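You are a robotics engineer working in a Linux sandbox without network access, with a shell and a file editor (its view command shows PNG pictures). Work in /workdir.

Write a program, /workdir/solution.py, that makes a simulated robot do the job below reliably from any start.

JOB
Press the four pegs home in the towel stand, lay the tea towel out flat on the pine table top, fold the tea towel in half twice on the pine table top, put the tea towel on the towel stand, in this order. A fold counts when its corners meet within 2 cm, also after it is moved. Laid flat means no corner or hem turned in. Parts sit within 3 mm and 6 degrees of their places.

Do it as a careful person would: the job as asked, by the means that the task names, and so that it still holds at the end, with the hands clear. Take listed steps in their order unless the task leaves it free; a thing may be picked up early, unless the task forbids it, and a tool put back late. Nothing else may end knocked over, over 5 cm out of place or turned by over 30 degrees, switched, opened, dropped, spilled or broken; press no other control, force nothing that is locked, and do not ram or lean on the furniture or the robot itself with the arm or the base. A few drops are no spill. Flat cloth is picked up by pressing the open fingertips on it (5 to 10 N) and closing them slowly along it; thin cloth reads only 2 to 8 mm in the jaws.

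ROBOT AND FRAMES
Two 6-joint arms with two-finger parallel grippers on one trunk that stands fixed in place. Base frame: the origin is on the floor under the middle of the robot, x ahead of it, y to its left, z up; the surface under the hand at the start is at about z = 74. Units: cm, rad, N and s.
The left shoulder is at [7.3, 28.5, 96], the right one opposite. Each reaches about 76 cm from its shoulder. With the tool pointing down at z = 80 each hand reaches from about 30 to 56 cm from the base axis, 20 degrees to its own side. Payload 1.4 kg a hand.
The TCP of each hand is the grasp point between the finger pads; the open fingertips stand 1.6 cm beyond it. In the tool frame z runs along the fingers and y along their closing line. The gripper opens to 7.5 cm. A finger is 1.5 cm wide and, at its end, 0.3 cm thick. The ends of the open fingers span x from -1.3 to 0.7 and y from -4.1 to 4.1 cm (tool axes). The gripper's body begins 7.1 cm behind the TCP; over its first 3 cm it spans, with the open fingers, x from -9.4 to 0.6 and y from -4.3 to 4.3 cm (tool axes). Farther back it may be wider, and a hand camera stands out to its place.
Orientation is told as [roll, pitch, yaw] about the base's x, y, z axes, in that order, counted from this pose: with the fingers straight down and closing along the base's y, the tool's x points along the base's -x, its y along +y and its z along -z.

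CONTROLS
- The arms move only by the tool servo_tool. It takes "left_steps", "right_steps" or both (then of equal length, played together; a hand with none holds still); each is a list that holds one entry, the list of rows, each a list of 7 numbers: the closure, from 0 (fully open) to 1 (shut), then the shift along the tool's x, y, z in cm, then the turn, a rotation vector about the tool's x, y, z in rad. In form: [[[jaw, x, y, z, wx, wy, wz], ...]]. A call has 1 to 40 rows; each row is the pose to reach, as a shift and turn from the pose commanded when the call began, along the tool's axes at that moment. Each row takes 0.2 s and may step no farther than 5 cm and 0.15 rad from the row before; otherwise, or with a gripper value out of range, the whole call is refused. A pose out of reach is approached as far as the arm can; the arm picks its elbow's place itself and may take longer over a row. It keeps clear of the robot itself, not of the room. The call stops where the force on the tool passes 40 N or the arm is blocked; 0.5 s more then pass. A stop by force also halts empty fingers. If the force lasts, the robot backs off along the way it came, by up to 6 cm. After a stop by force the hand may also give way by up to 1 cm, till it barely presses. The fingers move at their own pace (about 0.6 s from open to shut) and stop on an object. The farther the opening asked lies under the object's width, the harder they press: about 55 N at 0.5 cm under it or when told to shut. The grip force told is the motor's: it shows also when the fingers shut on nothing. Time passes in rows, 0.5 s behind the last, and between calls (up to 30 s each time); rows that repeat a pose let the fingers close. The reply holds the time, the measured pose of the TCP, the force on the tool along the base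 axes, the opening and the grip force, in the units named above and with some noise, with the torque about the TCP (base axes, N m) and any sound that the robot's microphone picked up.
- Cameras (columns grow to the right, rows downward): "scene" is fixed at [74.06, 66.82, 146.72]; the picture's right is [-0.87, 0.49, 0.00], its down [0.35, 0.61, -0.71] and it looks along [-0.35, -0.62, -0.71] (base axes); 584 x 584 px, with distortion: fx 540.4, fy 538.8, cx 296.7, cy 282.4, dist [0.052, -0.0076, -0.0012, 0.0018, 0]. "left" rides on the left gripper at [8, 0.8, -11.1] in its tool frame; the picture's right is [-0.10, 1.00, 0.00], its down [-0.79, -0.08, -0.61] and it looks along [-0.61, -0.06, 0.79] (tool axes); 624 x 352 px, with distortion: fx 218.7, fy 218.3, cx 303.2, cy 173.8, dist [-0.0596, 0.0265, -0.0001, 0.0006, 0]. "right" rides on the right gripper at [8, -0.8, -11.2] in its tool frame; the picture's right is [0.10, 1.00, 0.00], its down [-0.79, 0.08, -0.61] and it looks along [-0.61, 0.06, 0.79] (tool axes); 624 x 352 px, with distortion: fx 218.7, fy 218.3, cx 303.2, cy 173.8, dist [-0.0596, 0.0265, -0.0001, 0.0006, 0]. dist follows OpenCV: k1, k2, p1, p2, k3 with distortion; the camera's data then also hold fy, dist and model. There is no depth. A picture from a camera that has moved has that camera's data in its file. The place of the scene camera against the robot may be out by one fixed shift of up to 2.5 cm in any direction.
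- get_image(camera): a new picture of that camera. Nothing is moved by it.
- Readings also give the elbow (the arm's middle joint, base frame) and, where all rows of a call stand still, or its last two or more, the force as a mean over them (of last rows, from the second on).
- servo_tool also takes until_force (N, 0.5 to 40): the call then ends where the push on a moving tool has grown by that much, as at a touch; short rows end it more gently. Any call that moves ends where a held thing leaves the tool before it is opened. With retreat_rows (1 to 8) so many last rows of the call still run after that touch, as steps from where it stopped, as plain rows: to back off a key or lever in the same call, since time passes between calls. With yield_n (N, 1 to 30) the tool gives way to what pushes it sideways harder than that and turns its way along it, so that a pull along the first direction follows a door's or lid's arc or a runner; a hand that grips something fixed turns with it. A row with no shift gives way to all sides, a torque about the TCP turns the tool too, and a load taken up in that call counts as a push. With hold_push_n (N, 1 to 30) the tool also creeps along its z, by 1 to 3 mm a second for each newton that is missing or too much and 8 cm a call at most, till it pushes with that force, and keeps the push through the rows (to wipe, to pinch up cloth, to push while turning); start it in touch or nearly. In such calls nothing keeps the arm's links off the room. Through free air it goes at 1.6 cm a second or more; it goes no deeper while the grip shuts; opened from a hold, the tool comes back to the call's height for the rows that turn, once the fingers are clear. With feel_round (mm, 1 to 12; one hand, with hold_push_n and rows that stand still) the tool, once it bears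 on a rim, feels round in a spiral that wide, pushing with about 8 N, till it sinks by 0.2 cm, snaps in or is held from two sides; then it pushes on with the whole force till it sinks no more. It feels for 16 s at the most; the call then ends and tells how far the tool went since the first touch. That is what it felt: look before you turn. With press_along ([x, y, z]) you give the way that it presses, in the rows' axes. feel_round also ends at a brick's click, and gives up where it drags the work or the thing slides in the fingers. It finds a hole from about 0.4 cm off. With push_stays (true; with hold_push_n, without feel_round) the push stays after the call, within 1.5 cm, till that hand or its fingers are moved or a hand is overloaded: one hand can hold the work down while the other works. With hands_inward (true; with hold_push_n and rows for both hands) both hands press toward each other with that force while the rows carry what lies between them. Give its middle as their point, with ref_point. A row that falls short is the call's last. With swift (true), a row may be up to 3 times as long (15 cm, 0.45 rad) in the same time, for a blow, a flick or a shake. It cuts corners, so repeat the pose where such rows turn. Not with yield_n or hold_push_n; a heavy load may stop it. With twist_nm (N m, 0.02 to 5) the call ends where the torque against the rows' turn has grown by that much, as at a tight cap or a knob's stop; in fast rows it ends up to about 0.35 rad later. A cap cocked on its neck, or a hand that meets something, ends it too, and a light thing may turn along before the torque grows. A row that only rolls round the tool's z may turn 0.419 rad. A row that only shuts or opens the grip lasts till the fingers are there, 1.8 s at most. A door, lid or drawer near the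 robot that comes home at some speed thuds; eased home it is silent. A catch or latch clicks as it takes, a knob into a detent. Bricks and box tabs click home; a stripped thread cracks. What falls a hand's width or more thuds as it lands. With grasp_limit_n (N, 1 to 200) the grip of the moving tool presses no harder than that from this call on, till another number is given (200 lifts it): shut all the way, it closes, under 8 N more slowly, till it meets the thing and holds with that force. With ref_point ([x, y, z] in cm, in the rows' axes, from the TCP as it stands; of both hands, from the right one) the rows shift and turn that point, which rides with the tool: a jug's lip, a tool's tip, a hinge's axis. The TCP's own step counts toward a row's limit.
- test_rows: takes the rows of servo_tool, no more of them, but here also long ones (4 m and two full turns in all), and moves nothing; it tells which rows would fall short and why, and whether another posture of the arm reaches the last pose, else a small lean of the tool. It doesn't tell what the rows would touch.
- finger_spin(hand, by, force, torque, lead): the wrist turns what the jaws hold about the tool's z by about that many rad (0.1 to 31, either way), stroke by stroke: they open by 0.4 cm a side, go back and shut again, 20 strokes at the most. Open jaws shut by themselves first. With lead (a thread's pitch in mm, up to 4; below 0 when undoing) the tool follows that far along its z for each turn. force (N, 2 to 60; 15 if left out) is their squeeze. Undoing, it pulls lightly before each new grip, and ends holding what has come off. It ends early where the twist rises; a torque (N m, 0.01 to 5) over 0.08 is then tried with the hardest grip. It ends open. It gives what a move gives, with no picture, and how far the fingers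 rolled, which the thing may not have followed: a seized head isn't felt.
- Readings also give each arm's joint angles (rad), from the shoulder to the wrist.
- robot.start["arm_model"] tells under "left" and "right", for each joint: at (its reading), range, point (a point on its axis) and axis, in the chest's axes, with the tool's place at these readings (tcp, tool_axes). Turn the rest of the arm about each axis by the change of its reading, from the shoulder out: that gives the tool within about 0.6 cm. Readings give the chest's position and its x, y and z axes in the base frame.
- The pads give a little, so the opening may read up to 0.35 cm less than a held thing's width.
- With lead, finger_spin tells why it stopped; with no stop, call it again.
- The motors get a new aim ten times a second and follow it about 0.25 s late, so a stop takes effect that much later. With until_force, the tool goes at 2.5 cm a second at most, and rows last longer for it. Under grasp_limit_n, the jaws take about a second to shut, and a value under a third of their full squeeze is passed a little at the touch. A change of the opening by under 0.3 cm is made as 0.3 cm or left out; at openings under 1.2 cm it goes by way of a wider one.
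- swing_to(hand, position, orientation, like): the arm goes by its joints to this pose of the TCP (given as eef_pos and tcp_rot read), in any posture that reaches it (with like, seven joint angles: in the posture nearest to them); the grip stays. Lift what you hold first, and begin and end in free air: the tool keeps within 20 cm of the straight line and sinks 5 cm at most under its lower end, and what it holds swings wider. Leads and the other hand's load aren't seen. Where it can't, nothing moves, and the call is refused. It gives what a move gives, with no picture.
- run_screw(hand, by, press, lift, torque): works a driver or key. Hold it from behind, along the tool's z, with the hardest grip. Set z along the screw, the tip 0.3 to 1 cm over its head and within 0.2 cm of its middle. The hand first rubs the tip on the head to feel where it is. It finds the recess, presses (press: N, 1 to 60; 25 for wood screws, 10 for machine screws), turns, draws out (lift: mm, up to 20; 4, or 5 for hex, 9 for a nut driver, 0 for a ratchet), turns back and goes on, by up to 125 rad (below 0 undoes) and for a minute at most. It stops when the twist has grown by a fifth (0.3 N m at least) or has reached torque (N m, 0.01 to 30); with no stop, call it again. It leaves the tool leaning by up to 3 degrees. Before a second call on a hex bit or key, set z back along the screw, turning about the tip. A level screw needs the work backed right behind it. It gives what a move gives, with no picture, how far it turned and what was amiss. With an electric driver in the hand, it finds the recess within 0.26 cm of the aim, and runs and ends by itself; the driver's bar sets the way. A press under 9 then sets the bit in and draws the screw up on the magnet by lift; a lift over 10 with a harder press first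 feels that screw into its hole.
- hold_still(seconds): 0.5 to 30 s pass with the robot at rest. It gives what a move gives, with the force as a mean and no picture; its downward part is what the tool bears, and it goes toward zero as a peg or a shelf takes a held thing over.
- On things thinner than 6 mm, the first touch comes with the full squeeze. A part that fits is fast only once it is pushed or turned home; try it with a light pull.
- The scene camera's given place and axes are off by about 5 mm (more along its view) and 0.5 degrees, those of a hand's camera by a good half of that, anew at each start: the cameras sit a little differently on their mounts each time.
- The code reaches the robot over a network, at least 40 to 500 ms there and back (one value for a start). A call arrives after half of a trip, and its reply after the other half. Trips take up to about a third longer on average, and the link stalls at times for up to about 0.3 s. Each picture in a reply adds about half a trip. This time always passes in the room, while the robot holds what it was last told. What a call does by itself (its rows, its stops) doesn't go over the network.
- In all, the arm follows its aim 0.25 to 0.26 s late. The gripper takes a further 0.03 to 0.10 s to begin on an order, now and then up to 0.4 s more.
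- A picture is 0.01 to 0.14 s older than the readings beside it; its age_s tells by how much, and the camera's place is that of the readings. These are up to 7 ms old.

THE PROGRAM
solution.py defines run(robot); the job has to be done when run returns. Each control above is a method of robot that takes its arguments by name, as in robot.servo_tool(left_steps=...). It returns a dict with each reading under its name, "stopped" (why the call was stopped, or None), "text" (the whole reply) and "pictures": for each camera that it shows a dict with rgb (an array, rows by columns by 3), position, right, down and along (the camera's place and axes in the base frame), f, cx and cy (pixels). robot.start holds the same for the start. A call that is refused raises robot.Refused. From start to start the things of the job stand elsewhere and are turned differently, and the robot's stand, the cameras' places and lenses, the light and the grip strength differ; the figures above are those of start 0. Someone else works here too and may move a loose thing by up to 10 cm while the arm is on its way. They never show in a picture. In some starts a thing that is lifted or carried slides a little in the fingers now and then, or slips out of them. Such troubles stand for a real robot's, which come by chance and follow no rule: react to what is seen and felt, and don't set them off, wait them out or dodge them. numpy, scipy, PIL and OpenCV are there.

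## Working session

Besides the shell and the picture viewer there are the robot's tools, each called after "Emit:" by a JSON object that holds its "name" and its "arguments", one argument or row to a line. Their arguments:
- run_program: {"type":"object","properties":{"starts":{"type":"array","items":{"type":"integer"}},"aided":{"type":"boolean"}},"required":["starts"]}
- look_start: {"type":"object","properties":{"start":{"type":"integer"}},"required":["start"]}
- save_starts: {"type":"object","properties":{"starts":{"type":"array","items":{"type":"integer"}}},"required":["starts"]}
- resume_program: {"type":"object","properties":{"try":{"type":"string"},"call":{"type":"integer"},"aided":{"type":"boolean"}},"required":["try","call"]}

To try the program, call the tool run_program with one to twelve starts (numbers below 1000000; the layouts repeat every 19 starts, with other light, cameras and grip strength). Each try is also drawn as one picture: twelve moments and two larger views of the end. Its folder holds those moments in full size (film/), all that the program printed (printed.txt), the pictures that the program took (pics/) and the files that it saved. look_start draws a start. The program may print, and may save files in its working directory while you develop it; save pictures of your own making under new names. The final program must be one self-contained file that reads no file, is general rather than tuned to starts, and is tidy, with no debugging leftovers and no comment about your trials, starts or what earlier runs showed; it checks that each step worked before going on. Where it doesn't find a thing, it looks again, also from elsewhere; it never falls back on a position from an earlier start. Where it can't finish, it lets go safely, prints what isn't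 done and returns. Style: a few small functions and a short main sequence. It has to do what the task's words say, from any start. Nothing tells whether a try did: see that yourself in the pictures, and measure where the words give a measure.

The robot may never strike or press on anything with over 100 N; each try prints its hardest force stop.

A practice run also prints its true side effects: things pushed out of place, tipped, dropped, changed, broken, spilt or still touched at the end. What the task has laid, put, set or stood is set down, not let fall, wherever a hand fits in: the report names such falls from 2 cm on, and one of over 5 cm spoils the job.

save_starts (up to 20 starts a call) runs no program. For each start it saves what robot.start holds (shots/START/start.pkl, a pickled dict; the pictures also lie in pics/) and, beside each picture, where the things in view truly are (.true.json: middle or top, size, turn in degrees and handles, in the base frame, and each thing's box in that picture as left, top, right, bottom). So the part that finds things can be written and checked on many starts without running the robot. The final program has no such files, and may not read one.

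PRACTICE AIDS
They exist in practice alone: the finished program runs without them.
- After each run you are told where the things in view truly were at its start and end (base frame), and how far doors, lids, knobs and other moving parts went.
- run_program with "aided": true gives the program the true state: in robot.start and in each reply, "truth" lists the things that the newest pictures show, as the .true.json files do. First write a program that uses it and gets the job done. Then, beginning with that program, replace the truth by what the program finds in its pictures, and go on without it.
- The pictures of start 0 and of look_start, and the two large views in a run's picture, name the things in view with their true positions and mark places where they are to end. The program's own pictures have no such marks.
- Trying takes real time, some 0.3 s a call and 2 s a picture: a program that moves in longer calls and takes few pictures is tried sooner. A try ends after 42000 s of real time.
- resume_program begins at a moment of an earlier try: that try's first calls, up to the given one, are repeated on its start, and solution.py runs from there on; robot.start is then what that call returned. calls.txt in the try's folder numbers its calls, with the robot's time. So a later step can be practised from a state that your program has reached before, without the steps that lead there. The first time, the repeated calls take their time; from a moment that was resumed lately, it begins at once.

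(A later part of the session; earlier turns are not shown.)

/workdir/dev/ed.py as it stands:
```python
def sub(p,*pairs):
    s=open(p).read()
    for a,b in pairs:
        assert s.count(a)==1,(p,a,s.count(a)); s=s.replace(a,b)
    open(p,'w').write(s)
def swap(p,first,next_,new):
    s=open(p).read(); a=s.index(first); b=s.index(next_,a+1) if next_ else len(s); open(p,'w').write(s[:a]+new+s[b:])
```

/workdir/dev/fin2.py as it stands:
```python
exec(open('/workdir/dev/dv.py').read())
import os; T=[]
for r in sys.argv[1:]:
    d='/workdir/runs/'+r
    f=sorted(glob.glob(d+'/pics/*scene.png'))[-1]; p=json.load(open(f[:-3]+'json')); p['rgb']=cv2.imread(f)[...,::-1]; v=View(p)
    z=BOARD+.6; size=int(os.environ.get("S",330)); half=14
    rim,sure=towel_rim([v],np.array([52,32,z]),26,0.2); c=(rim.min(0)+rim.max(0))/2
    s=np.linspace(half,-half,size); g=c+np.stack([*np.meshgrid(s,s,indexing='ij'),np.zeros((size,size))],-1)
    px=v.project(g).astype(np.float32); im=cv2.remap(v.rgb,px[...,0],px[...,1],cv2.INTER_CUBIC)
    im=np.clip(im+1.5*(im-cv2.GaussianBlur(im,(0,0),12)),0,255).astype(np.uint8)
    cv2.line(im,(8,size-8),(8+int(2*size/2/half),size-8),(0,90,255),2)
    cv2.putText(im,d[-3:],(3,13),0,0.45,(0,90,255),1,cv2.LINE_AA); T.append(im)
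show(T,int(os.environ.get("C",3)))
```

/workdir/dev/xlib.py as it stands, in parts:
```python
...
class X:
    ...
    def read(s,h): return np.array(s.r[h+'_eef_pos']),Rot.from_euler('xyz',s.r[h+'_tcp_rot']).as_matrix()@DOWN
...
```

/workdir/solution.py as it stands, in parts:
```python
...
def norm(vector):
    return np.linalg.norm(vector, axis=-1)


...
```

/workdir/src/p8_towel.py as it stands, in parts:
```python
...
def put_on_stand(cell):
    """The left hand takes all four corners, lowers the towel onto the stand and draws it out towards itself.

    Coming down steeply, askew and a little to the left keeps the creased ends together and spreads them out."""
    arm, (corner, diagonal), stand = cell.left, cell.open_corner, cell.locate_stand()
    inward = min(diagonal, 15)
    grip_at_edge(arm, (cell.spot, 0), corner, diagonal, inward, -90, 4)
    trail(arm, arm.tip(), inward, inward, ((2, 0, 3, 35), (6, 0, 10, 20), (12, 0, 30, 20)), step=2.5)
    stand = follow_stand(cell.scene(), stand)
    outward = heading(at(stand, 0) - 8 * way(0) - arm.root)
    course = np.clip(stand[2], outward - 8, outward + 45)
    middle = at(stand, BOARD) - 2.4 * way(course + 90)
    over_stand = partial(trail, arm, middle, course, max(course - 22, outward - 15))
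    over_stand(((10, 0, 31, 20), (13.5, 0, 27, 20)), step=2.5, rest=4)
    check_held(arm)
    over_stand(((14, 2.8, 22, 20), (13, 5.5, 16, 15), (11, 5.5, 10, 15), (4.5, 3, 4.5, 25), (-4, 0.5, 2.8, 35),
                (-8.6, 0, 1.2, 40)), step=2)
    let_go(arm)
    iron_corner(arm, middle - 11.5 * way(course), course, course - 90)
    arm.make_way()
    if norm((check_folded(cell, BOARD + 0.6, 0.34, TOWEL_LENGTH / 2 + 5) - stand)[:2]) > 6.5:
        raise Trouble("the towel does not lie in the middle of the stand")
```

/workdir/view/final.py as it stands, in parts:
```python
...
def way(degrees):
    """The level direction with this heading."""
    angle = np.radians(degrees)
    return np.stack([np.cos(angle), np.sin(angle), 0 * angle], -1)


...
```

Emit:
{"name": "run_program", "arguments": {
  "starts": [395,376,400,381,391,372,397,399,404,390,388,393],
  "aided": true
}}

```text
start 395: the program ran to its end; ended at 968 s after 588 calls; force stops 0; side effects: none; picture: runs/188_start395/film.png
truly, at the start (base frame, cm): towel stand middle [51.7, 41.1, 74.8], turned -104.0 degrees; pine peg middle [36.8, -19.1, 77.4], turned -89.0 degrees; pine peg middle [36.9, -24.3, 77.4], turned -89.0 degrees; pine peg middle [36.9, -29.5, 77.4], turned -89.0 degrees; pine peg middle [37.0, -34.7, 77.4], turned -89.0 degrees; tea towel middle [58.4, -30.1, 75.2], its own corners [[44.1, -16.2, 74.1], [46.0, -40.5, 74.1], [71.2, -42.8, 74.1], [70.9, -19.5, 74.1]], 48% lying open; pine table top top [69.5, 40.0, 74.0], turned -90.0 degrees; towel stand top [51.7, 41.1, 75.7], turned -104.0 degrees; peg tray middle [36.9, -26.9, 74.6], turned -89.0 degrees
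truly, at the end (base frame, cm): towel stand middle [51.7, 41.1, 74.8], turned -104.0 degrees; pine peg middle [60.5, 26.3, 77.5], turned -29.0 degrees; pine peg middle [66.5, 50.0, 77.5], turned 4.0 degrees; pine peg middle [42.8, 55.9, 77.5], turned 24.0 degrees; pine peg middle [36.8, 32.2, 77.5], turned 7.0 degrees; tea towel middle [54.1, 39.4, 76.3], its own corners [[42.1, 38.3, 76.3], [42.8, 38.4, 75.8], [41.3, 37.6, 75.8], [41.4, 37.3, 76.0]], 28% lying open; pine table top top [69.5, 40.0, 74.0], turned -90.0 degrees; towel stand top [51.7, 41.1, 75.7], turned -104.0 degrees; peg tray middle [36.9, -26.9, 74.6], turned -89.0 degrees
real s 2322

start 376: the program ran to its end; ended at 1268 s after 809 calls; force stops 1, the hardest at 40 N; side effects: none; picture: runs/188_start376/film.png
truly, at the start (base frame, cm): towel stand middle [51.7, 41.1, 74.8], turned -104.0 degrees; pine peg middle [36.8, -19.1, 77.4], turned -89.0 degrees; pine peg middle [36.9, -24.3, 77.4], turned -89.0 degrees; pine peg middle [36.9, -29.5, 77.4], turned -89.0 degrees; pine peg middle [37.0, -34.7, 77.4], turned -89.0 degrees; tea towel middle [58.4, -30.1, 75.2], its own corners [[44.1, -16.2, 74.1], [46.0, -40.5, 74.1], [71.2, -42.8, 74.1], [70.9, -19.5, 74.1]], 48% lying open; pine table top top [69.5, 40.0, 74.0], turned -90.0 degrees; towel stand top [51.7, 41.1, 75.7], turned -104.0 degrees; peg tray middle [36.9, -26.9, 74.6], turned -89.0 degrees
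truly, at the end (base frame, cm): towel stand middle [51.7, 41.1, 74.8], turned -104.0 degrees; pine peg middle [60.5, 26.3, 77.5], turned -29.0 degrees; pine peg middle [66.5, 50.0, 77.5], turned 1.0 degrees; pine peg middle [42.9, 55.9, 77.5], turned 25.0 degrees; pine peg middle [36.9, 32.3, 77.5], turned 7.0 degrees; tea towel middle [53.1, 39.9, 76.4], its own corners [[41.1, 37.9, 76.2], [41.5, 37.1, 75.8], [40.5, 37.7, 75.9], [41.1, 37.5, 76.2]], 27% lying open; pine table top top [69.5, 40.0, 74.0], turned -90.0 degrees; towel stand top [51.7, 41.1, 75.7], turned -104.0 degrees; peg tray middle [36.9, -26.9, 74.6], turned -89.0 degrees
Trying a peg again: a move was cut short (stopped in row 10 (left hand): the arm was blocked (hand on the robot's body); the commanded pose is now the measured one).
Trying a peg again: the peg is not in the fingers.
real s 2566

start 400: the program ran to its end; ended at 1123 s after 669 calls; force stops 0; side effects: none; picture: runs/188_start400/film.png
truly, at the start (base frame, cm): towel stand middle [51.6, 34.0, 74.8], turned -111.0 degrees; pine peg middle [37.6, -23.8, 77.4], turned -94.0 degrees; pine peg middle [37.2, -29.0, 77.4], turned -94.0 degrees; pine peg middle [36.9, -34.2, 77.4], turned -94.0 degrees; pine peg middle [36.5, -39.4, 77.4], turned -94.0 degrees; tea towel middle [58.4, -30.1, 75.2], its own corners [[44.1, -16.2, 74.1], [46.0, -40.5, 74.1], [71.2, -42.8, 74.1], [70.9, -19.5, 74.1]], 48% lying open; pine table top top [69.5, 40.0, 74.0], turned -90.0 degrees; towel stand top [51.6, 34.0, 75.7], turned -111.0 degrees; peg tray middle [37.1, -31.6, 74.6], turned -94.0 degrees
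truly, at the end (base frame, cm): towel stand middle [51.4, 33.9, 74.8], turned -111.0 degrees; pine peg middle [44.4, 49.7, 77.5], turned 7.0 degrees; pine peg middle [67.2, 41.0, 77.5], turned -4.0 degrees; pine peg middle [35.5, 26.9, 77.5], turned -5.0 degrees; pine peg middle [58.4, 18.2, 77.5], turned -5.0 degrees; tea towel middle [50.0, 32.2, 76.1], its own corners [[37.5, 32.1, 76.5], [39.1, 32.0, 75.8], [37.8, 32.0, 76.3], [38.2, 33.5, 76.3]], 27% lying open; pine table top top [69.5, 40.0, 74.0], turned -90.0 degrees; towel stand top [51.4, 33.9, 75.7], turned -111.0 degrees; peg tray middle [37.1, -31.7, 74.6], turned -94.0 degrees
real s 2662

start 381: the program ran to its end; ended at 1085 s after 580 calls; force stops 0; side effects: none; picture: runs/188_start381/film.png
truly, at the start (base frame, cm): towel stand middle [51.6, 34.0, 74.8], turned -111.0 degrees; pine peg middle [37.6, -23.8, 77.4], turned -94.0 degrees; pine peg middle [37.2, -29.0, 77.4], turned -94.0 degrees; pine peg middle [36.9, -34.2, 77.4], turned -94.0 degrees; pine peg middle [36.5, -39.4, 77.4], turned -94.0 degrees; tea towel middle [58.4, -30.1, 75.2], its own corners [[44.1, -16.2, 74.1], [46.0, -40.5, 74.1], [71.2, -42.8, 74.1], [70.9, -19.5, 74.1]], 48% lying open; pine table top top [69.5, 40.0, 74.0], turned -90.0 degrees; towel stand top [51.6, 34.0, 75.7], turned -111.0 degrees; peg tray middle [37.1, -31.6, 74.6], turned -94.0 degrees
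truly, at the end (base frame, cm): towel stand middle [51.0, 33.9, 74.8], turned -111.0 degrees; pine peg middle [44.0, 49.7, 77.5], turned 11.0 degrees; pine peg middle [66.8, 40.9, 77.5], turned -10.0 degrees; pine peg middle [35.2, 26.9, 77.5], turned -9.0 degrees; pine peg middle [58.1, 18.1, 77.5], turned -4.0 degrees; tea towel middle [51.6, 31.8, 76.2], its own corners [[39.0, 32.5, 76.0], [39.2, 31.8, 75.8], [39.6, 31.8, 76.0], [40.6, 34.7, 76.1]], 27% lying open; pine table top top [69.5, 40.0, 74.0], turned -90.0 degrees; towel stand top [51.0, 33.9, 75.7], turned -111.0 degrees; peg tray middle [37.0, -31.6, 74.6], turned -94.0 degrees
real s 2468

start 391: the program ran to its end; ended at 1250 s after 818 calls; force stops 0; side effects: none; picture: runs/188_start391/film.png
truly, at the start (base frame, cm): towel stand middle [51.5, 37.4, 74.8], turned -100.0 degrees; pine peg middle [36.8, -21.0, 77.4], turned -94.0 degrees; pine peg middle [36.4, -26.2, 77.4], turned -94.0 degrees; pine peg middle [36.1, -31.4, 77.4], turned -94.0 degrees; pine peg middle [35.8, -36.5, 77.4], turned -94.0 degrees; tea towel middle [58.4, -30.1, 75.2], its own corners [[44.1, -16.2, 74.1], [46.0, -40.5, 74.1], [71.2, -42.8, 74.1], [70.9, -19.5, 74.1]], 48% lying open; pine table top top [69.5, 40.0, 74.0], turned -90.0 degrees; towel stand top [51.5, 37.4, 75.7], turned -100.0 degrees; peg tray middle [36.3, -28.8, 74.6], turned -94.0 degrees
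truly, at the end (base frame, cm): towel stand middle [51.4, 37.3, 74.8], turned -100.0 degrees; pine peg middle [61.1, 23.1, 77.5], turned -26.0 degrees; pine peg middle [65.6, 47.1, 77.5], turned -2.0 degrees; pine peg middle [41.6, 51.6, 77.5], turned 18.0 degrees; pine peg middle [37.1, 27.7, 77.5], turned 4.0 degrees; tea towel middle [50.5, 37.0, 76.2], its own corners [[38.1, 33.9, 76.4], [38.5, 33.9, 75.9], [38.6, 34.4, 76.0], [38.9, 35.2, 76.5]], 27% lying open; pine table top top [69.5, 40.0, 74.0], turned -90.0 degrees; towel stand top [51.4, 37.3, 75.7], turned -100.0 degrees; peg tray middle [36.3, -28.8, 74.6], turned -94.0 degrees
Beginning the fold again: the towel's lower half does not come to lie straight.
real s 3020

start 372: the program ran to its end; ended at 1027 s after 687 calls; force stops 0; side effects: none; picture: runs/188_start372/film.png
truly, at the start (base frame, cm): towel stand middle [51.5, 37.4, 74.8], turned -100.0 degrees; pine peg middle [36.8, -21.0, 77.4], turned -94.0 degrees; pine peg middle [36.4, -26.2, 77.4], turned -94.0 degrees; pine peg middle [36.1, -31.4, 77.4], turned -94.0 degrees; pine peg middle [35.8, -36.5, 77.4], turned -94.0 degrees; tea towel middle [58.4, -30.1, 75.2], its own corners [[44.1, -16.2, 74.1], [46.0, -40.5, 74.1], [71.2, -42.8, 74.1], [70.9, -19.5, 74.1]], 48% lying open; pine table top top [69.5, 40.0, 74.0], turned -90.0 degrees; towel stand top [51.5, 37.4, 75.7], turned -100.0 degrees; peg tray middle [36.3, -28.8, 74.6], turned -94.0 degrees
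truly, at the end (base frame, cm): towel stand middle [51.4, 37.4, 74.8], turned -101.0 degrees; pine peg middle [41.7, 51.6, 77.5], turned 8.0 degrees; pine peg middle [65.7, 47.1, 77.5], turned -4.0 degrees; pine peg middle [61.2, 23.1, 77.5], turned -16.0 degrees; pine peg middle [37.2, 27.7, 77.5], turned 2.0 degrees; tea towel middle [48.7, 36.4, 76.7], its own corners [[37.9, 33.3, 76.3], [38.1, 33.5, 75.8], [38.0, 34.0, 75.9], [38.1, 34.5, 76.2]], 21% lying open; pine table top top [69.5, 40.0, 74.0], turned -90.0 degrees; towel stand top [51.4, 37.4, 75.7], turned -101.0 degrees; peg tray middle [36.3, -28.8, 74.6], turned -94.0 degrees
real s 2459

start 397: the program ran to its end; ended at 1024 s after 607 calls; force stops 0; side effects: none; picture: runs/188_start397/film.png
truly, at the start (base frame, cm): towel stand middle [49.2, 34.2, 74.8], turned -74.0 degrees; pine peg middle [37.0, -23.4, 77.4], turned -89.0 degrees; pine peg middle [37.1, -28.6, 77.4], turned -89.0 degrees; pine peg middle [37.1, -33.8, 77.4], turned -89.0 degrees; pine peg middle [37.2, -39.0, 77.4], turned -89.0 degrees; tea towel middle [58.4, -30.1, 75.2], its own corners [[44.1, -16.2, 74.1], [46.0, -40.5, 74.1], [71.2, -42.8, 74.1], [70.9, -19.5, 74.1]], 48% lying open; pine table top top [69.5, 40.0, 74.0], turned -90.0 degrees; towel stand top [49.2, 34.2, 75.7], turned -74.0 degrees; peg tray middle [37.1, -31.2, 74.6], turned -89.0 degrees
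truly, at the end (base frame, cm): towel stand middle [48.9, 34.1, 74.8], turned -74.0 degrees; pine peg middle [57.3, 49.2, 77.5], turned 3.0 degrees; pine peg middle [33.8, 42.5, 77.6], turned 14.0 degrees; pine peg middle [64.0, 25.7, 77.5], turned 6.0 degrees; pine peg middle [40.5, 19.0, 77.5], turned -9.0 degrees; tea towel middle [49.4, 34.9, 76.2], its own corners [[37.9, 29.5, 76.2], [38.0, 29.6, 75.8], [38.0, 30.8, 75.9], [38.3, 30.4, 76.2]], 27% lying open; pine table top top [69.5, 40.0, 74.0], turned -90.0 degrees; towel stand top [48.9, 34.1, 75.7], turned -74.0 degrees; peg tray middle [37.1, -31.2, 74.6], turned -89.0 degrees
real s 2420

start 399: the program ran to its end; ended at 946 s after 592 calls; force stops 0; side effects: none; picture: runs/188_start399/film.png
truly, at the start (base frame, cm): towel stand middle [47.8, 27.0, 74.8], turned -93.0 degrees; pine peg middle [35.9, -19.9, 77.4], turned -88.0 degrees; pine peg middle [36.2, -25.0, 77.4], turned -88.0 degrees; pine peg middle [36.4, -30.2, 77.4], turned -88.0 degrees; pine peg middle [36.6, -35.4, 77.4], turned -88.0 degrees; tea towel middle [58.4, -30.1, 75.2], its own corners [[44.1, -16.2, 74.1], [46.0, -40.5, 74.1], [71.2, -42.8, 74.1], [70.9, -19.5, 74.1]], 48% lying open; pine table top top [69.5, 40.0, 74.0], turned -90.0 degrees; towel stand top [47.8, 27.0, 75.7], turned -93.0 degrees; peg tray middle [36.3, -27.6, 74.6], turned -88.0 degrees
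truly, at the end (base frame, cm): towel stand middle [47.8, 27.1, 74.8], turned -94.0 degrees; pine peg middle [59.2, 14.1, 77.5], turned -37.0 degrees; pine peg middle [60.7, 38.5, 77.5], turned -8.0 degrees; pine peg middle [36.4, 40.0, 77.5], turned 13.0 degrees; pine peg middle [34.8, 15.7, 77.5], turned -20.0 degrees; tea towel middle [46.6, 25.4, 76.5], its own corners [[34.1, 23.8, 76.2], [34.6, 24.9, 75.8], [34.3, 24.5, 76.0], [34.4, 24.4, 76.1]], 25% lying open; pine table top top [69.5, 40.0, 74.0], turned -90.0 degrees; towel stand top [47.8, 27.1, 75.7], turned -94.0 degrees; peg tray middle [36.3, -27.6, 74.6], turned -88.0 degrees
real s 2338

start 404: the program ran to its end; ended at 1006 s after 588 calls; force stops 0; side effects: none; picture: runs/188_start404/film.png
truly, at the start (base frame, cm): towel stand middle [49.5, 34.2, 74.8], turned -69.0 degrees; pine peg middle [38.3, -23.5, 77.4], turned -93.0 degrees; pine peg middle [38.0, -28.7, 77.4], turned -93.0 degrees; pine peg middle [37.7, -33.9, 77.4], turned -93.0 degrees; pine peg middle [37.4, -39.1, 77.4], turned -93.0 degrees; tea towel middle [58.4, -30.1, 75.2], its own corners [[44.1, -16.2, 74.1], [46.0, -40.5, 74.1], [71.2, -42.8, 74.1], [70.9, -19.5, 74.1]], 48% lying open; pine table top top [69.5, 40.0, 74.0], turned -90.0 degrees; towel stand top [49.5, 34.2, 75.7], turned -69.0 degrees; peg tray middle [37.8, -31.3, 74.6], turned -93.0 degrees
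truly, at the end (base frame, cm): towel stand middle [49.3, 34.2, 74.8], turned -69.0 degrees; pine peg middle [33.6, 41.4, 77.5], turned 2.0 degrees; pine peg middle [56.5, 49.9, 77.5], turned 7.0 degrees; pine peg middle [65.0, 27.1, 77.5], turned -6.0 degrees; pine peg middle [42.2, 18.5, 77.5], turned -10.0 degrees; tea towel middle [47.5, 32.7, 76.1], its own corners [[37.0, 26.3, 76.1], [36.6, 27.1, 75.8], [37.0, 27.2, 76.0], [36.4, 27.8, 76.1]], 27% lying open; pine table top top [69.5, 40.0, 74.0], turned -90.0 degrees; towel stand top [49.3, 34.2, 75.7], turned -69.0 degrees; peg tray middle [37.8, -31.3, 74.6], turned -93.0 degrees
real s 2433

start 390: the program ran to its end; ended at 850 s after 560 calls; force stops 0; side effects: none; picture: runs/188_start390/film.png
truly, at the start (base frame, cm): towel stand middle [51.4, 29.5, 74.8], turned -75.0 degrees; pine peg middle [36.8, -19.6, 77.4], turned -87.0 degrees; pine peg middle [37.1, -24.8, 77.4], turned -87.0 degrees; pine peg middle [37.3, -30.0, 77.4], turned -87.0 degrees; pine peg middle [37.6, -35.2, 77.4], turned -87.0 degrees; tea towel middle [58.4, -30.1, 75.2], its own corners [[44.1, -16.2, 74.1], [46.0, -40.5, 74.1], [71.2, -42.8, 74.1], [70.9, -19.5, 74.1]], 48% lying open; pine table top top [69.5, 40.0, 74.0], turned -90.0 degrees; towel stand top [51.4, 29.5, 75.7], turned -75.0 degrees; peg tray middle [37.2, -27.4, 74.6], turned -87.0 degrees
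truly, at the end (base frame, cm): towel stand middle [51.2, 29.4, 74.8], turned -74.0 degrees; pine peg middle [36.2, 37.9, 77.5], turned -7.0 degrees; pine peg middle [59.7, 44.4, 77.5], turned -2.0 degrees; pine peg middle [66.3, 20.9, 77.5], turned -8.0 degrees; pine peg middle [42.9, 14.3, 77.6], turned -15.0 degrees; tea towel middle [52.6, 30.2, 76.4], its own corners [[41.2, 25.1, 76.2], [42.5, 26.1, 75.8], [40.7, 25.3, 75.9], [41.1, 24.4, 75.8]], 27% lying open; pine table top top [69.5, 40.0, 74.0], turned -90.0 degrees; towel stand top [51.2, 29.4, 75.7], turned -74.0 degrees; peg tray middle [37.2, -27.5, 74.6], turned -87.0 degrees
real s 2169

start 388: the program ran to its end; ended at 928 s after 572 calls; force stops 0; side effects: none; picture: runs/188_start388/film.png
truly, at the start (base frame, cm): towel stand middle [50.2, 30.3, 74.8], turned -72.0 degrees; pine peg middle [37.4, -20.1, 77.4], turned -91.0 degrees; pine peg middle [37.3, -25.3, 77.4], turned -91.0 degrees; pine peg middle [37.3, -30.5, 77.4], turned -91.0 degrees; pine peg middle [37.2, -35.7, 77.4], turned -91.0 degrees; tea towel middle [58.4, -30.1, 75.2], its own corners [[44.1, -16.2, 74.1], [46.0, -40.5, 74.1], [71.2, -42.8, 74.1], [70.9, -19.5, 74.1]], 48% lying open; pine table top top [69.5, 40.0, 74.0], turned -90.0 degrees; towel stand top [50.2, 30.3, 75.7], turned -72.0 degrees; peg tray middle [37.3, -27.9, 74.6], turned -91.0 degrees
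truly, at the end (base frame, cm): towel stand middle [50.1, 30.2, 74.8], turned -72.0 degrees; pine peg middle [65.5, 22.3, 77.5], turned -33.0 degrees; pine peg middle [58.0, 45.6, 77.5], turned 1.0 degrees; pine peg middle [34.8, 38.1, 77.5], turned 2.0 degrees; pine peg middle [42.2, 14.9, 77.5], turned -21.0 degrees; tea towel middle [50.7, 30.4, 76.2], its own corners [[39.9, 24.1, 76.2], [39.9, 24.4, 75.9], [39.5, 25.3, 76.0], [40.1, 24.7, 76.1]], 27% lying open; pine table top top [69.5, 40.0, 74.0], turned -90.0 degrees; towel stand top [50.1, 30.2, 75.7], turned -72.0 degrees; peg tray middle [37.3, -27.9, 74.6], turned -91.0 degrees
real s 2208

start 393: the program ran to its end; ended at 902 s after 570 calls; force stops 0; side effects: none; picture: runs/188_start393/film.png
truly, at the start (base frame, cm): towel stand middle [51.1, 26.8, 74.8], turned -111.0 degrees; pine peg middle [37.1, -19.8, 77.4], turned -92.0 degrees; pine peg middle [36.9, -25.0, 77.4], turned -92.0 degrees; pine peg middle [36.7, -30.2, 77.4], turned -92.0 degrees; pine peg middle [36.5, -35.4, 77.4], turned -92.0 degrees; tea towel middle [58.4, -30.1, 75.2], its own corners [[44.1, -16.2, 74.1], [46.0, -40.5, 74.1], [71.2, -42.8, 74.1], [70.9, -19.5, 74.1]], 48% lying open; pine table top top [69.5, 40.0, 74.0], turned -90.0 degrees; towel stand top [51.1, 26.8, 75.7], turned -111.0 degrees; peg tray middle [36.8, -27.6, 74.6], turned -92.0 degrees
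truly, at the end (base frame, cm): towel stand middle [50.8, 26.8, 74.8], turned -111.0 degrees; pine peg middle [35.0, 19.7, 77.5], turned -47.0 degrees; pine peg middle [66.6, 33.9, 77.5], turned -14.0 degrees; pine peg middle [43.7, 42.5, 77.5], turned 8.0 degrees; pine peg middle [57.9, 11.1, 77.5], turned -18.0 degrees; tea towel middle [52.1, 27.0, 76.2], its own corners [[39.5, 27.2, 76.3], [39.9, 27.3, 75.8], [40.0, 27.6, 75.9], [39.6, 27.4, 76.2]], 27% lying open; pine table top top [69.5, 40.0, 74.0], turned -90.0 degrees; towel stand top [50.8, 26.8, 75.7], turned -111.0 degrees; peg tray middle [36.8, -27.6, 74.6], turned -92.0 degrees
real s 2223
```

```bash
cd /workdir; cp view/final_184.py solution.py; python3 - <<'E'
import cv2,numpy as np
for n,S in (('a',[395,376,400,381,391,372]),('b',[397,399,404,390,388,393])):
    cv2.imwrite(f'view/{n}.png',np.vstack([cv2.imread(f'runs/188_start{s}/lay.png') for s in S]))
E
nproc; python3 - <<'E'
import glob,os,re,collections
R=collections.defaultdict(list)
for f in glob.glob('runs/*_start*/printed.txt'):
    m=re.findall(r'real s (\d+)',open(f).read())
    n=sum(1 for _ in open(f.replace('printed','calls')))
    if m and n>450: R[int(f.split('/')[1].split('_')[0])].append(int(m[-1])/n)
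print([(k,len(v),round(sum(v)/len(v),2)) for k,v in sorted(R.items()) if k>95])
E
```

```text
2
[(99, 11, 2.24), (101, 1, 1.65), (102, 1, 2.37), (103, 5, 2.32), (105, 11, 2.81), (106, 10, 2.49), (107, 10, 6.06), (108, 11, 6.16), (112, 1, 0.23), (113, 1, 0.38), (114, 11, 2.97), (115, 1, 1.57), (116, 1, 0.71), (117, 1, 0.51), (118, 1, 0.29), (119, 12, 2.92), (120, 12, 2.94), (121, 12, 2.45), (122, 1, 1.12), (123, 12, 2.88), (124, 12, 3.46), (125, 12, 2.96), (126, 10, 2.82), (128, 1, 0.16), (129, 1, 0.65), (130, 11, 3.26), (133, 12, 3.17), (134, 1, 0.15), (135, 1, 0.17), (136, 1, 0.18), (137, 12, 2.76), (140, 1, 0.0), (141, 1, 0.43), (142, 1, 0.04), (143, 1, 0.26), (145, 1, 0.02), (146, 1, 0.49), (147, 1, 0.71), (151, 1, 0.42), (152, 1, 0.25), (153, 1, 0.25), (154, 1, 0.3), (155, 1, 0.24), (156, 1, 0.27), (157, 12, 2.66), (158, 1, 0.34), (159, 1, 0.15), (160, 1, 0.15), (161, 1, 0.32), (162, 1, 0.04), (163, 1, 0.3), (164, 1, 0.74), (165, 1, 0.61), (167, 1, 0.62), (168, 1, 0.16), (169, 1, 0.22), (187, 12, 3.63), (188, 12, 3.86)]
```

View /workdir/view/a.png

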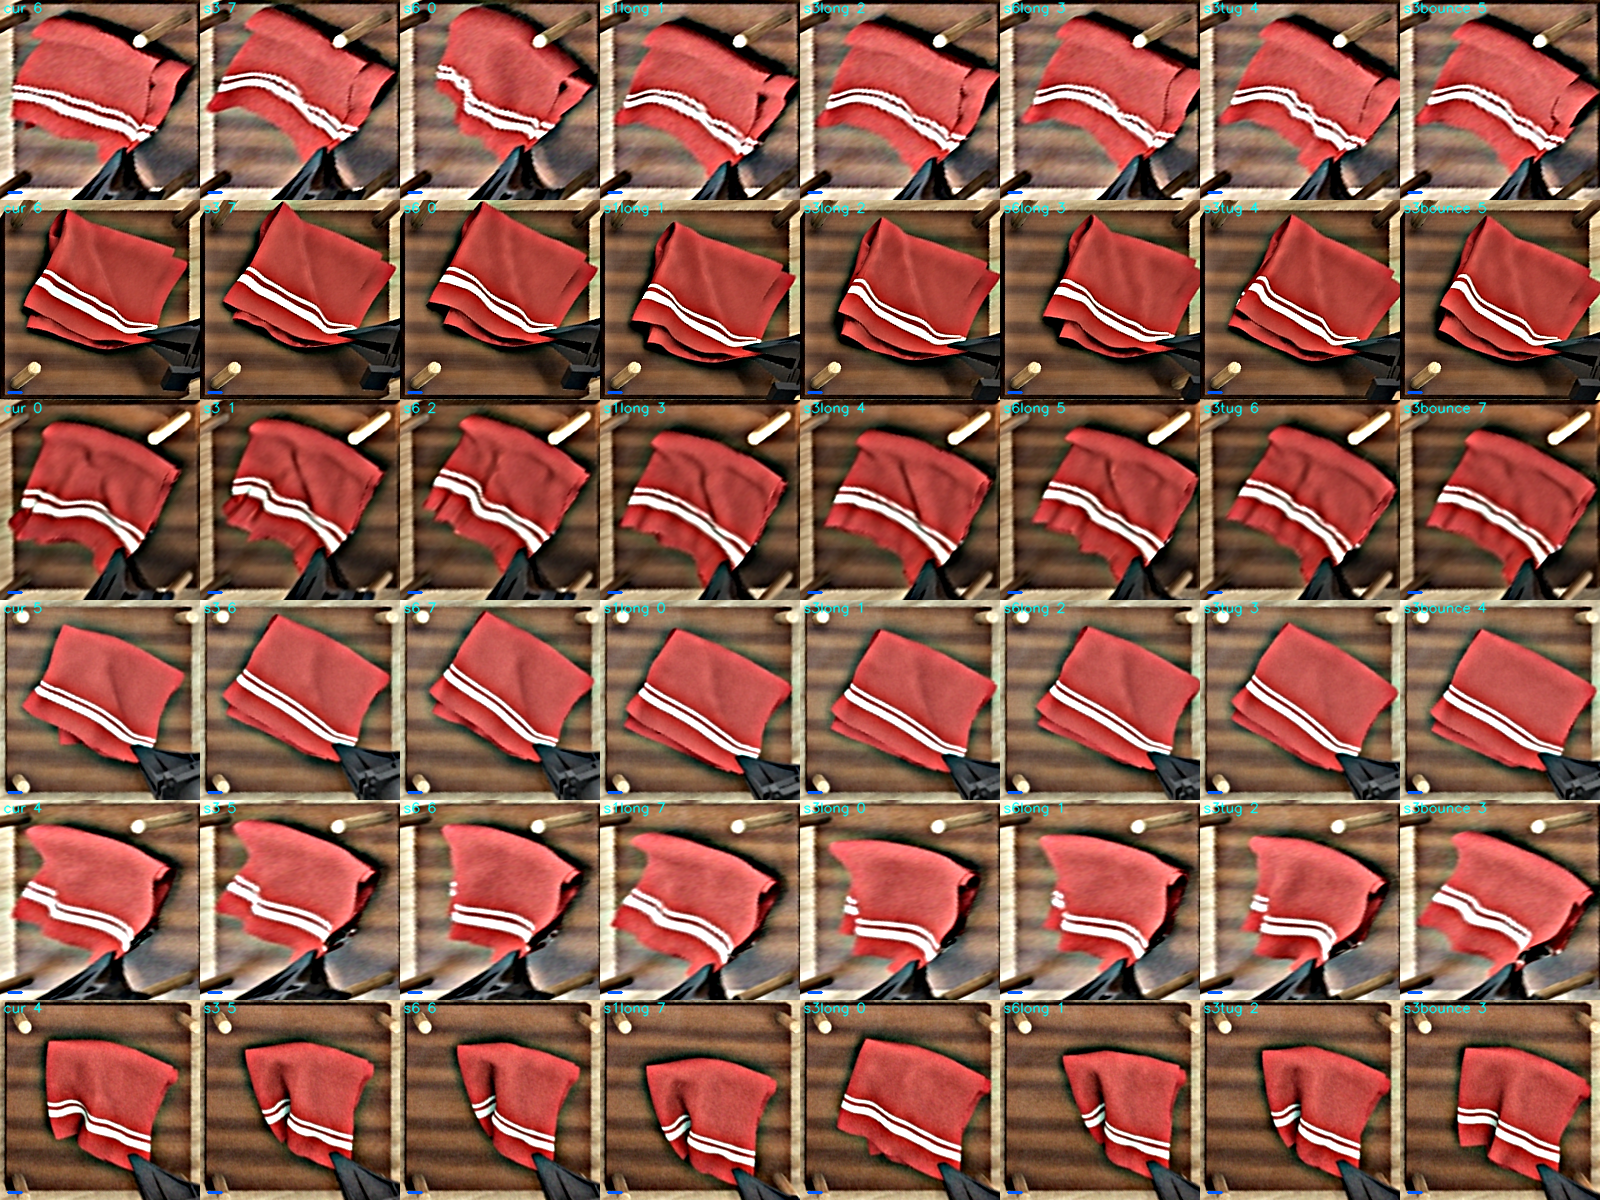

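View /workdir/view/b.png

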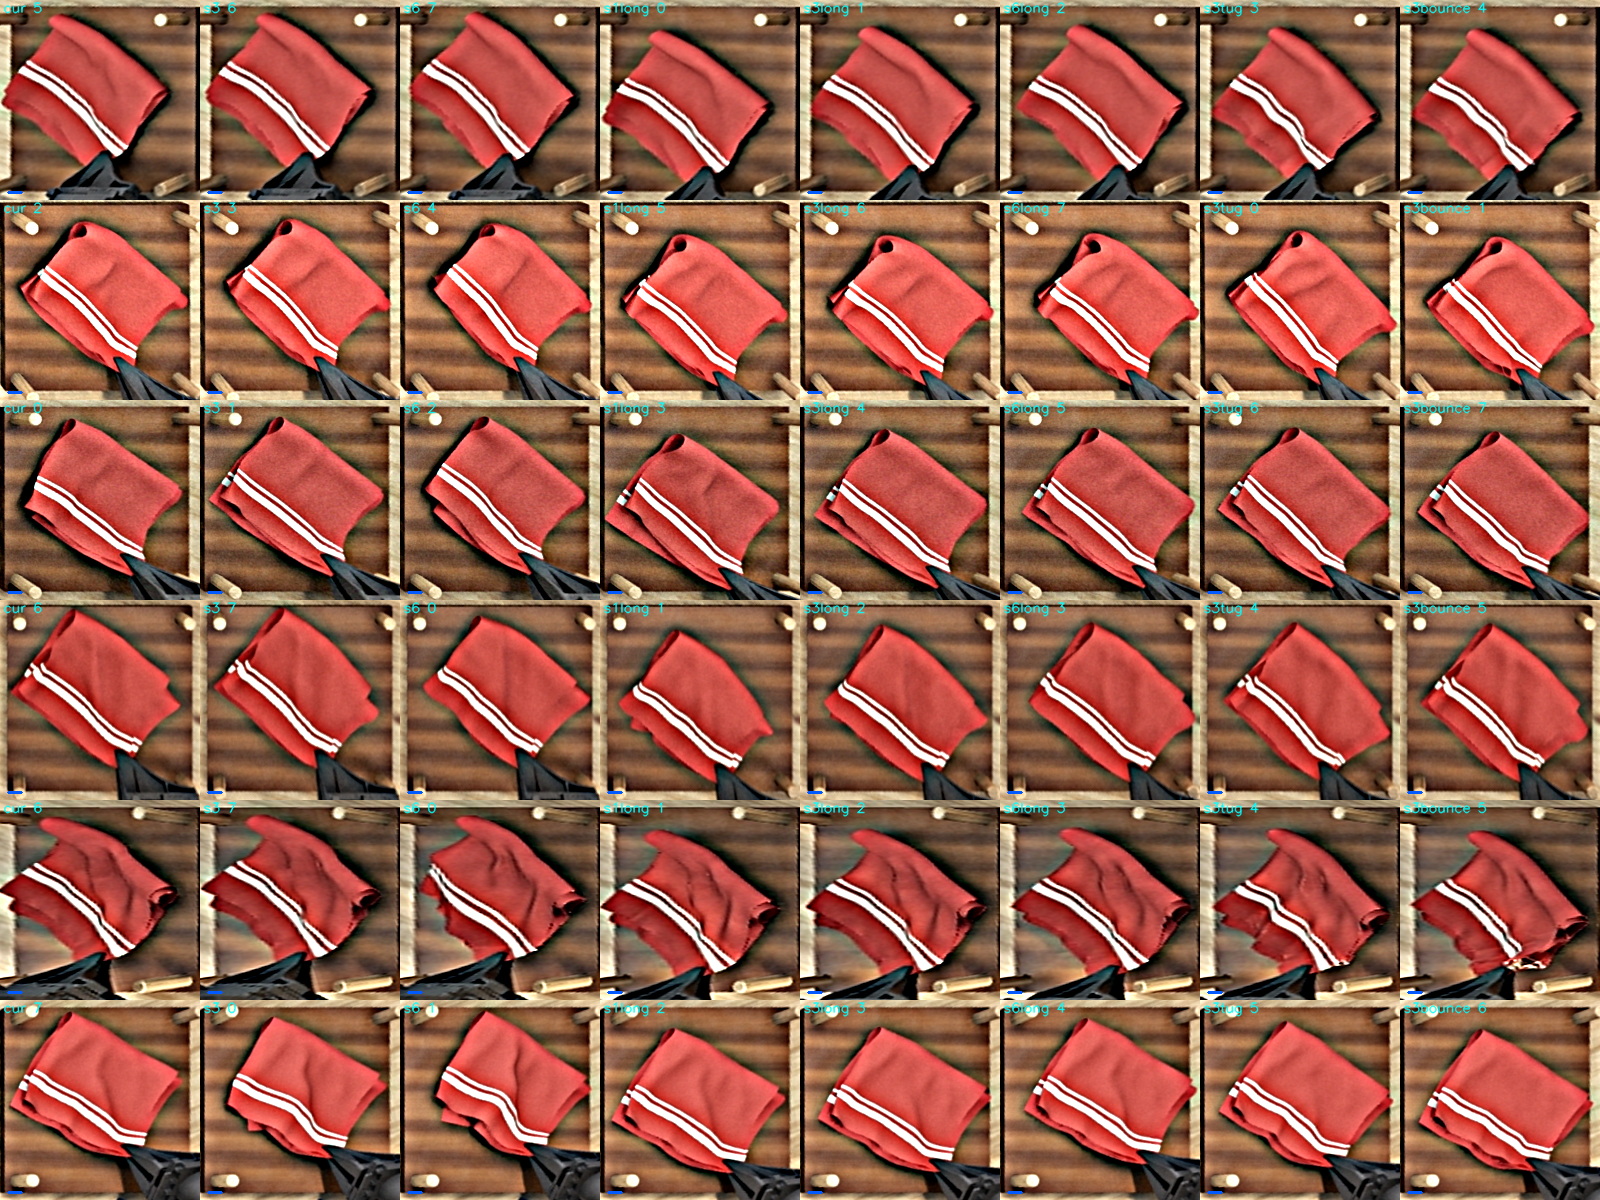

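```bash
cd /workdir; python3 - <<'E'
exec(open('dev/ed.py').read())
sub('src/p8_towel.py',
 ("((10, 0, 31, 20), (13.5, 0, 27, 20))", "((10, -1.5, 31, 20), (13.5, -1.5, 27, 20))"),
 ("""((14, 2.8, 22, 20), (13, 5.5, 16, 15), (11, 5.5, 10, 15), (4.5, 3, 4.5, 25), (-4, 0.5, 2.8, 35),
                (-8.6, 0, 1.2, 40))""", """((14, 1.3, 22, 20), (13, 4, 16, 15), (11, 4, 10, 15), (4.5, 2, 4.5, 25), (-4, 0, 2.8, 35),
                (-8, 0, 3, 35), (-5.5, -0.5, 11, 25), (-8.5, -0.5, 5, 30), (-9.7, -0.3, 1.2, 40))"""),
 ("middle - 11.5 * way(course)", "middle - 12.5 * way(course)"),
 ('together and spreads them out."""', 'together and spreads them out.\n    Lifting the near half once more takes the slack out of the lower layers."""'))
E
python3 dev/final.py; cp view/final.py solution.py; cp view/final.py view/final_189.py; python3 -m py_compile solution.py; diff view/final_184.py solution.py; for f in runs/1{66,70,72,75,83,85,87,88}_start*/calls.txt; do wc -l < $f; done | sort -n | tail -12 | tr '\n' ' '
```

```text
big find_miss 30
big shake_out 26
1604 lines ['log(']
699a700
>         self.leeway = None  # how much nearer to the stand than that a corner may lie
1372a1374
>     cell.leeway = most - chosen + 1.1
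1412,1413c1414,1415
<         placed = -1.7 < miss[0] < 1.3 and abs(miss[1]) < 1.8 and abs(veer) < 4
<         if placed and near_flat and far_flat and norm(far - near) > TOWEL_WIDTH - 1.5:
---
>         placed = -1.7 < miss[0] < 1.3 and abs(miss[1]) < 1.8 and -miss @ way(FOLD_COURSE) < cell.leeway
>         if placed and abs(veer) < 4 and near_flat and far_flat and norm(far - near) > TOWEL_WIDTH - 1.5:
1454c1456
<                                   (left, near + 0.3 * way(course + 90) + 2.45 * way(course), course - 45)):
---
>                                   (left, near + 0.3 * way(course + 90) + 2.65 * way(course), course - 45)):
1533c1535,1536
<     Coming down steeply, askew and a little to the left keeps the creased ends together and spreads them out."""
---
>     Coming down steeply, askew and a little to the left keeps the creased ends together and spreads them out.
>     Lifting the near half once more takes the slack out of the lower layers."""
1543c1546
<     over_stand(((10, 0, 31, 20), (13.5, 0, 27, 20)), step=2.5, rest=4)
---
>     over_stand(((10, -1.5, 31, 20), (13.5, -1.5, 27, 20)), step=2.5, rest=4)
1545,1546c1548,1549
<     over_stand(((14, 2.8, 22, 20), (13, 5.5, 16, 15), (11, 5.5, 10, 15), (4.5, 3, 4.5, 25), (-4, 0.5, 2.8, 35),
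<                 (-8.6, 0, 1.2, 40)), step=2)
---
>     over_stand(((14, 1.3, 22, 20), (13, 4, 16, 15), (11, 4, 10, 15), (4.5, 2, 4.5, 25), (-4, 0, 2.8, 35),
>                 (-8, 0, 3, 35), (-5.5, -0.5, 11, 25), (-8.5, -0.5, 5, 30), (-9.7, -0.3, 1.2, 40)), step=2)
1548c1551
<     iron_corner(arm, middle - 11.5 * way(course), course, course - 90)
---
>     iron_corner(arm, middle - 12.5 * way(course), course, course - 90)
614 626 629 642 647 669 687 736 767 796 809 818 
```

Emit:
{"name": "run_program", "arguments": {
  "starts": [406,407,408,409]
}}

```text
start 406: the program ran to its end; ended at 1046 s after 544 calls; force stops 0; side effects: none; picture: runs/189_start406/film.png
truly, at the start (base frame, cm): towel stand middle [48.9, 41.0, 74.8], turned -74.0 degrees; pine peg middle [37.4, -23.5, 77.4], turned -94.0 degrees; pine peg middle [37.1, -28.7, 77.4], turned -94.0 degrees; pine peg middle [36.8, -33.9, 77.4], turned -94.0 degrees; pine peg middle [36.5, -39.1, 77.4], turned -94.0 degrees; tea towel middle [58.4, -30.1, 75.2], its own corners [[44.1, -16.2, 74.1], [46.0, -40.5, 74.1], [71.2, -42.8, 74.1], [70.9, -19.5, 74.1]], 48% lying open; pine table top top [69.5, 40.0, 74.0], turned -90.0 degrees; towel stand top [48.9, 41.0, 75.7], turned -74.0 degrees; peg tray middle [37.0, -31.3, 74.6], turned -94.0 degrees
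truly, at the end (base frame, cm): towel stand middle [48.9, 41.0, 74.8], turned -74.0 degrees; pine peg middle [57.3, 56.1, 77.5], turned 5.0 degrees; pine peg middle [33.8, 49.4, 77.5], turned 20.0 degrees; pine peg middle [64.0, 32.6, 77.5], turned 0.0 degrees; pine peg middle [40.5, 25.9, 77.5], turned 1.0 degrees; tea towel middle [47.5, 39.7, 76.5], its own corners [[36.2, 35.7, 76.2], [35.9, 36.6, 75.8], [35.7, 37.3, 75.9], [36.2, 36.2, 76.2]], 25% lying open; pine table top top [69.5, 40.0, 74.0], turned -90.0 degrees; towel stand top [48.9, 41.0, 75.7], turned -74.0 degrees; peg tray middle [36.9, -31.3, 74.6], turned -93.0 degrees

start 407: the program ran to its end; ended at 922 s after 545 calls; force stops 0; side effects: none; picture: runs/189_start407/film.png
truly, at the start (base frame, cm): towel stand middle [50.2, 30.3, 74.8], turned -72.0 degrees; pine peg middle [37.4, -20.1, 77.4], turned -91.0 degrees; pine peg middle [37.3, -25.3, 77.4], turned -91.0 degrees; pine peg middle [37.3, -30.5, 77.4], turned -91.0 degrees; pine peg middle [37.2, -35.7, 77.4], turned -91.0 degrees; tea towel middle [58.4, -30.1, 75.2], its own corners [[44.1, -16.2, 74.1], [46.0, -40.5, 74.1], [71.2, -42.8, 74.1], [70.9, -19.5, 74.1]], 48% lying open; pine table top top [69.5, 40.0, 74.0], turned -90.0 degrees; towel stand top [50.2, 30.3, 75.7], turned -72.0 degrees; peg tray middle [37.3, -27.9, 74.6], turned -91.0 degrees
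truly, at the end (base frame, cm): towel stand middle [50.1, 30.2, 74.8], turned -72.0 degrees; pine peg middle [34.8, 38.1, 77.5], turned -3.0 degrees; pine peg middle [58.0, 45.6, 77.5], turned 0.0 degrees; pine peg middle [65.5, 22.4, 77.5], turned -17.0 degrees; pine peg middle [42.2, 14.9, 77.5], turned -20.0 degrees; tea towel middle [47.9, 28.3, 76.2], its own corners [[36.8, 23.5, 76.3], [36.1, 23.5, 75.5], [36.5, 24.2, 76.0], [37.1, 24.6, 76.1]], 27% lying open; pine table top top [69.5, 40.0, 74.0], turned -90.0 degrees; towel stand top [50.1, 30.2, 75.7], turned -72.0 degrees; peg tray middle [37.3, -27.9, 74.6], turned -91.0 degrees

start 408: the program ran to its end; ended at 967 s after 558 calls; force stops 0; side effects: none; picture: runs/189_start408/film.png
truly, at the start (base frame, cm): towel stand middle [50.0, 35.6, 74.8], turned -95.0 degrees; pine peg middle [37.8, -24.1, 77.4], turned -89.0 degrees; pine peg middle [37.9, -29.3, 77.4], turned -89.0 degrees; pine peg middle [38.0, -34.5, 77.4], turned -89.0 degrees; pine peg middle [38.1, -39.7, 77.4], turned -89.0 degrees; tea towel middle [58.4, -30.1, 75.2], its own corners [[44.1, -16.2, 74.1], [46.0, -40.5, 74.1], [71.2, -42.8, 74.1], [70.9, -19.5, 74.1]], 48% lying open; pine table top top [69.5, 40.0, 74.0], turned -90.0 degrees; towel stand top [50.0, 35.6, 75.7], turned -95.0 degrees; peg tray middle [37.9, -31.9, 74.6], turned -89.0 degrees
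truly, at the end (base frame, cm): towel stand middle [49.6, 35.5, 74.8], turned -95.0 degrees; pine peg middle [62.8, 46.6, 77.5], turned -4.0 degrees; pine peg middle [38.5, 48.6, 77.5], turned 21.0 degrees; pine peg middle [60.7, 22.3, 77.5], turned -1.0 degrees; pine peg middle [36.4, 24.3, 77.5], turned 1.0 degrees; tea towel middle [47.7, 34.4, 76.3], its own corners [[35.6, 32.3, 76.2], [35.5, 33.0, 75.8], [35.8, 32.9, 76.0], [36.2, 34.0, 76.2]], 26% lying open; pine table top top [69.5, 40.0, 74.0], turned -90.0 degrees; towel stand top [49.6, 35.5, 75.7], turned -95.0 degrees; peg tray middle [37.9, -31.9, 74.6], turned -89.0 degrees

start 409: the program ran to its end; ended at 790 s after 547 calls; force stops 0; side effects: none; picture: runs/189_start409/film.png
truly, at the start (base frame, cm): towel stand middle [51.4, 29.5, 74.8], turned -75.0 degrees; pine peg middle [36.8, -19.6, 77.4], turned -87.0 degrees; pine peg middle [37.1, -24.8, 77.4], turned -87.0 degrees; pine peg middle [37.3, -30.0, 77.4], turned -87.0 degrees; pine peg middle [37.6, -35.2, 77.4], turned -87.0 degrees; tea towel middle [58.4, -30.1, 75.2], its own corners [[44.1, -16.2, 74.1], [46.0, -40.5, 74.1], [71.2, -42.8, 74.1], [70.9, -19.5, 74.1]], 48% lying open; pine table top top [69.5, 40.0, 74.0], turned -90.0 degrees; towel stand top [51.4, 29.5, 75.7], turned -75.0 degrees; peg tray middle [37.2, -27.4, 74.6], turned -87.0 degrees
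truly, at the end (base frame, cm): towel stand middle [51.2, 29.5, 74.8], turned -75.0 degrees; pine peg middle [66.2, 20.9, 77.5], turned -31.0 degrees; pine peg middle [59.8, 44.5, 77.5], turned 0.0 degrees; pine peg middle [36.2, 38.0, 77.5], turned 10.0 degrees; pine peg middle [42.6, 14.5, 77.5], turned -14.0 degrees; tea towel middle [49.0, 28.4, 76.2], its own corners [[37.6, 23.6, 76.3], [37.3, 24.4, 75.8], [37.4, 24.4, 76.0], [37.8, 24.7, 76.1]], 27% lying open; pine table top top [69.5, 40.0, 74.0], turned -90.0 degrees; towel stand top [51.2, 29.5, 75.7], turned -75.0 degrees; peg tray middle [37.2, -27.4, 74.6], turned -87.0 degrees
```

```bash
cd /workdir; cmp solution.py view/final_189.py && echo same; ls -l --time-style=full-iso runs/189_start40*/film.png runs/189_start406/solution.py; S=330 C=4 python3 dev/fin2.py 189_start406 189_start407 189_start408 189_start409; python3 - <<'E'
import numpy as np
D={406:([48.9,41.0,16],[[36.2,35.7,76.2],[35.9,36.6,75.8],[35.7,37.3,75.9],[36.2,36.2,76.2]],[47.5,39.7]),
407:([50.1,30.2,18],[[36.8,23.5,76.3],[36.1,23.5,75.5],[36.5,24.2,76.0],[37.1,24.6,76.1]],[47.9,28.3]),
408:([49.6,35.5,-5],[[35.6,32.3,76.2],[35.5,33.0,75.8],[35.8,32.9,76.0],[36.2,34.0,76.2]],[47.7,34.4]),
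409:([51.2,29.5,15],[[37.6,23.6,76.3],[37.3,24.4,75.8],[37.4,24.4,76.0],[37.8,24.7,76.1]],[49.0,28.4])}
for s,(st,c,m) in D.items():
    c=np.array(c);a=np.radians(st[2]);R=np.array([[np.cos(a),-np.sin(a)],[np.sin(a),np.cos(a)]])
    print(s,'spread %.2f'%np.linalg.norm(c[:,None]-c,axis=2).max(),'corners on board axis',((c[:,:2]-st[:2])@R)[:,0].round(1),'middle',((np.array(m)-st[:2])@R).round(1))
E
```

```text
same
-rw-r--r-- 1 agent agent 1244814 1970-01-01 00:00:00.000000000 +0000 runs/189_start406/film.png
-rw-r--r-- 1 agent agent   77383 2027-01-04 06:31:38.289402162 +0000 runs/189_start406/solution.py
-rw-r--r-- 1 agent agent 1255856 1970-01-01 00:00:00.000000000 +0000 runs/189_start407/film.png
-rw-r--r-- 1 agent agent 1297654 1970-01-01 00:00:00.000000000 +0000 runs/189_start408/film.png
-rw-r--r-- 1 agent agent 1184188 1970-01-01 00:00:00.000000000 +0000 runs/189_start409/film.png
406 spread 1.70 corners on board axis [-13.7 -13.7 -13.7 -13.5] middle [-1.7 -0.9]
407 spread 1.60 corners on board axis [-14.7 -15.4 -14.8 -14.1] middle [-2.7 -1.1]
408 spread 1.80 corners on board axis [-13.7 -13.8 -13.5 -13.2] middle [-1.8 -1.3]
409 spread 1.14 corners on board axis [-14.7 -14.7 -14.6 -14.2] middle [-2.4 -0.5]
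```

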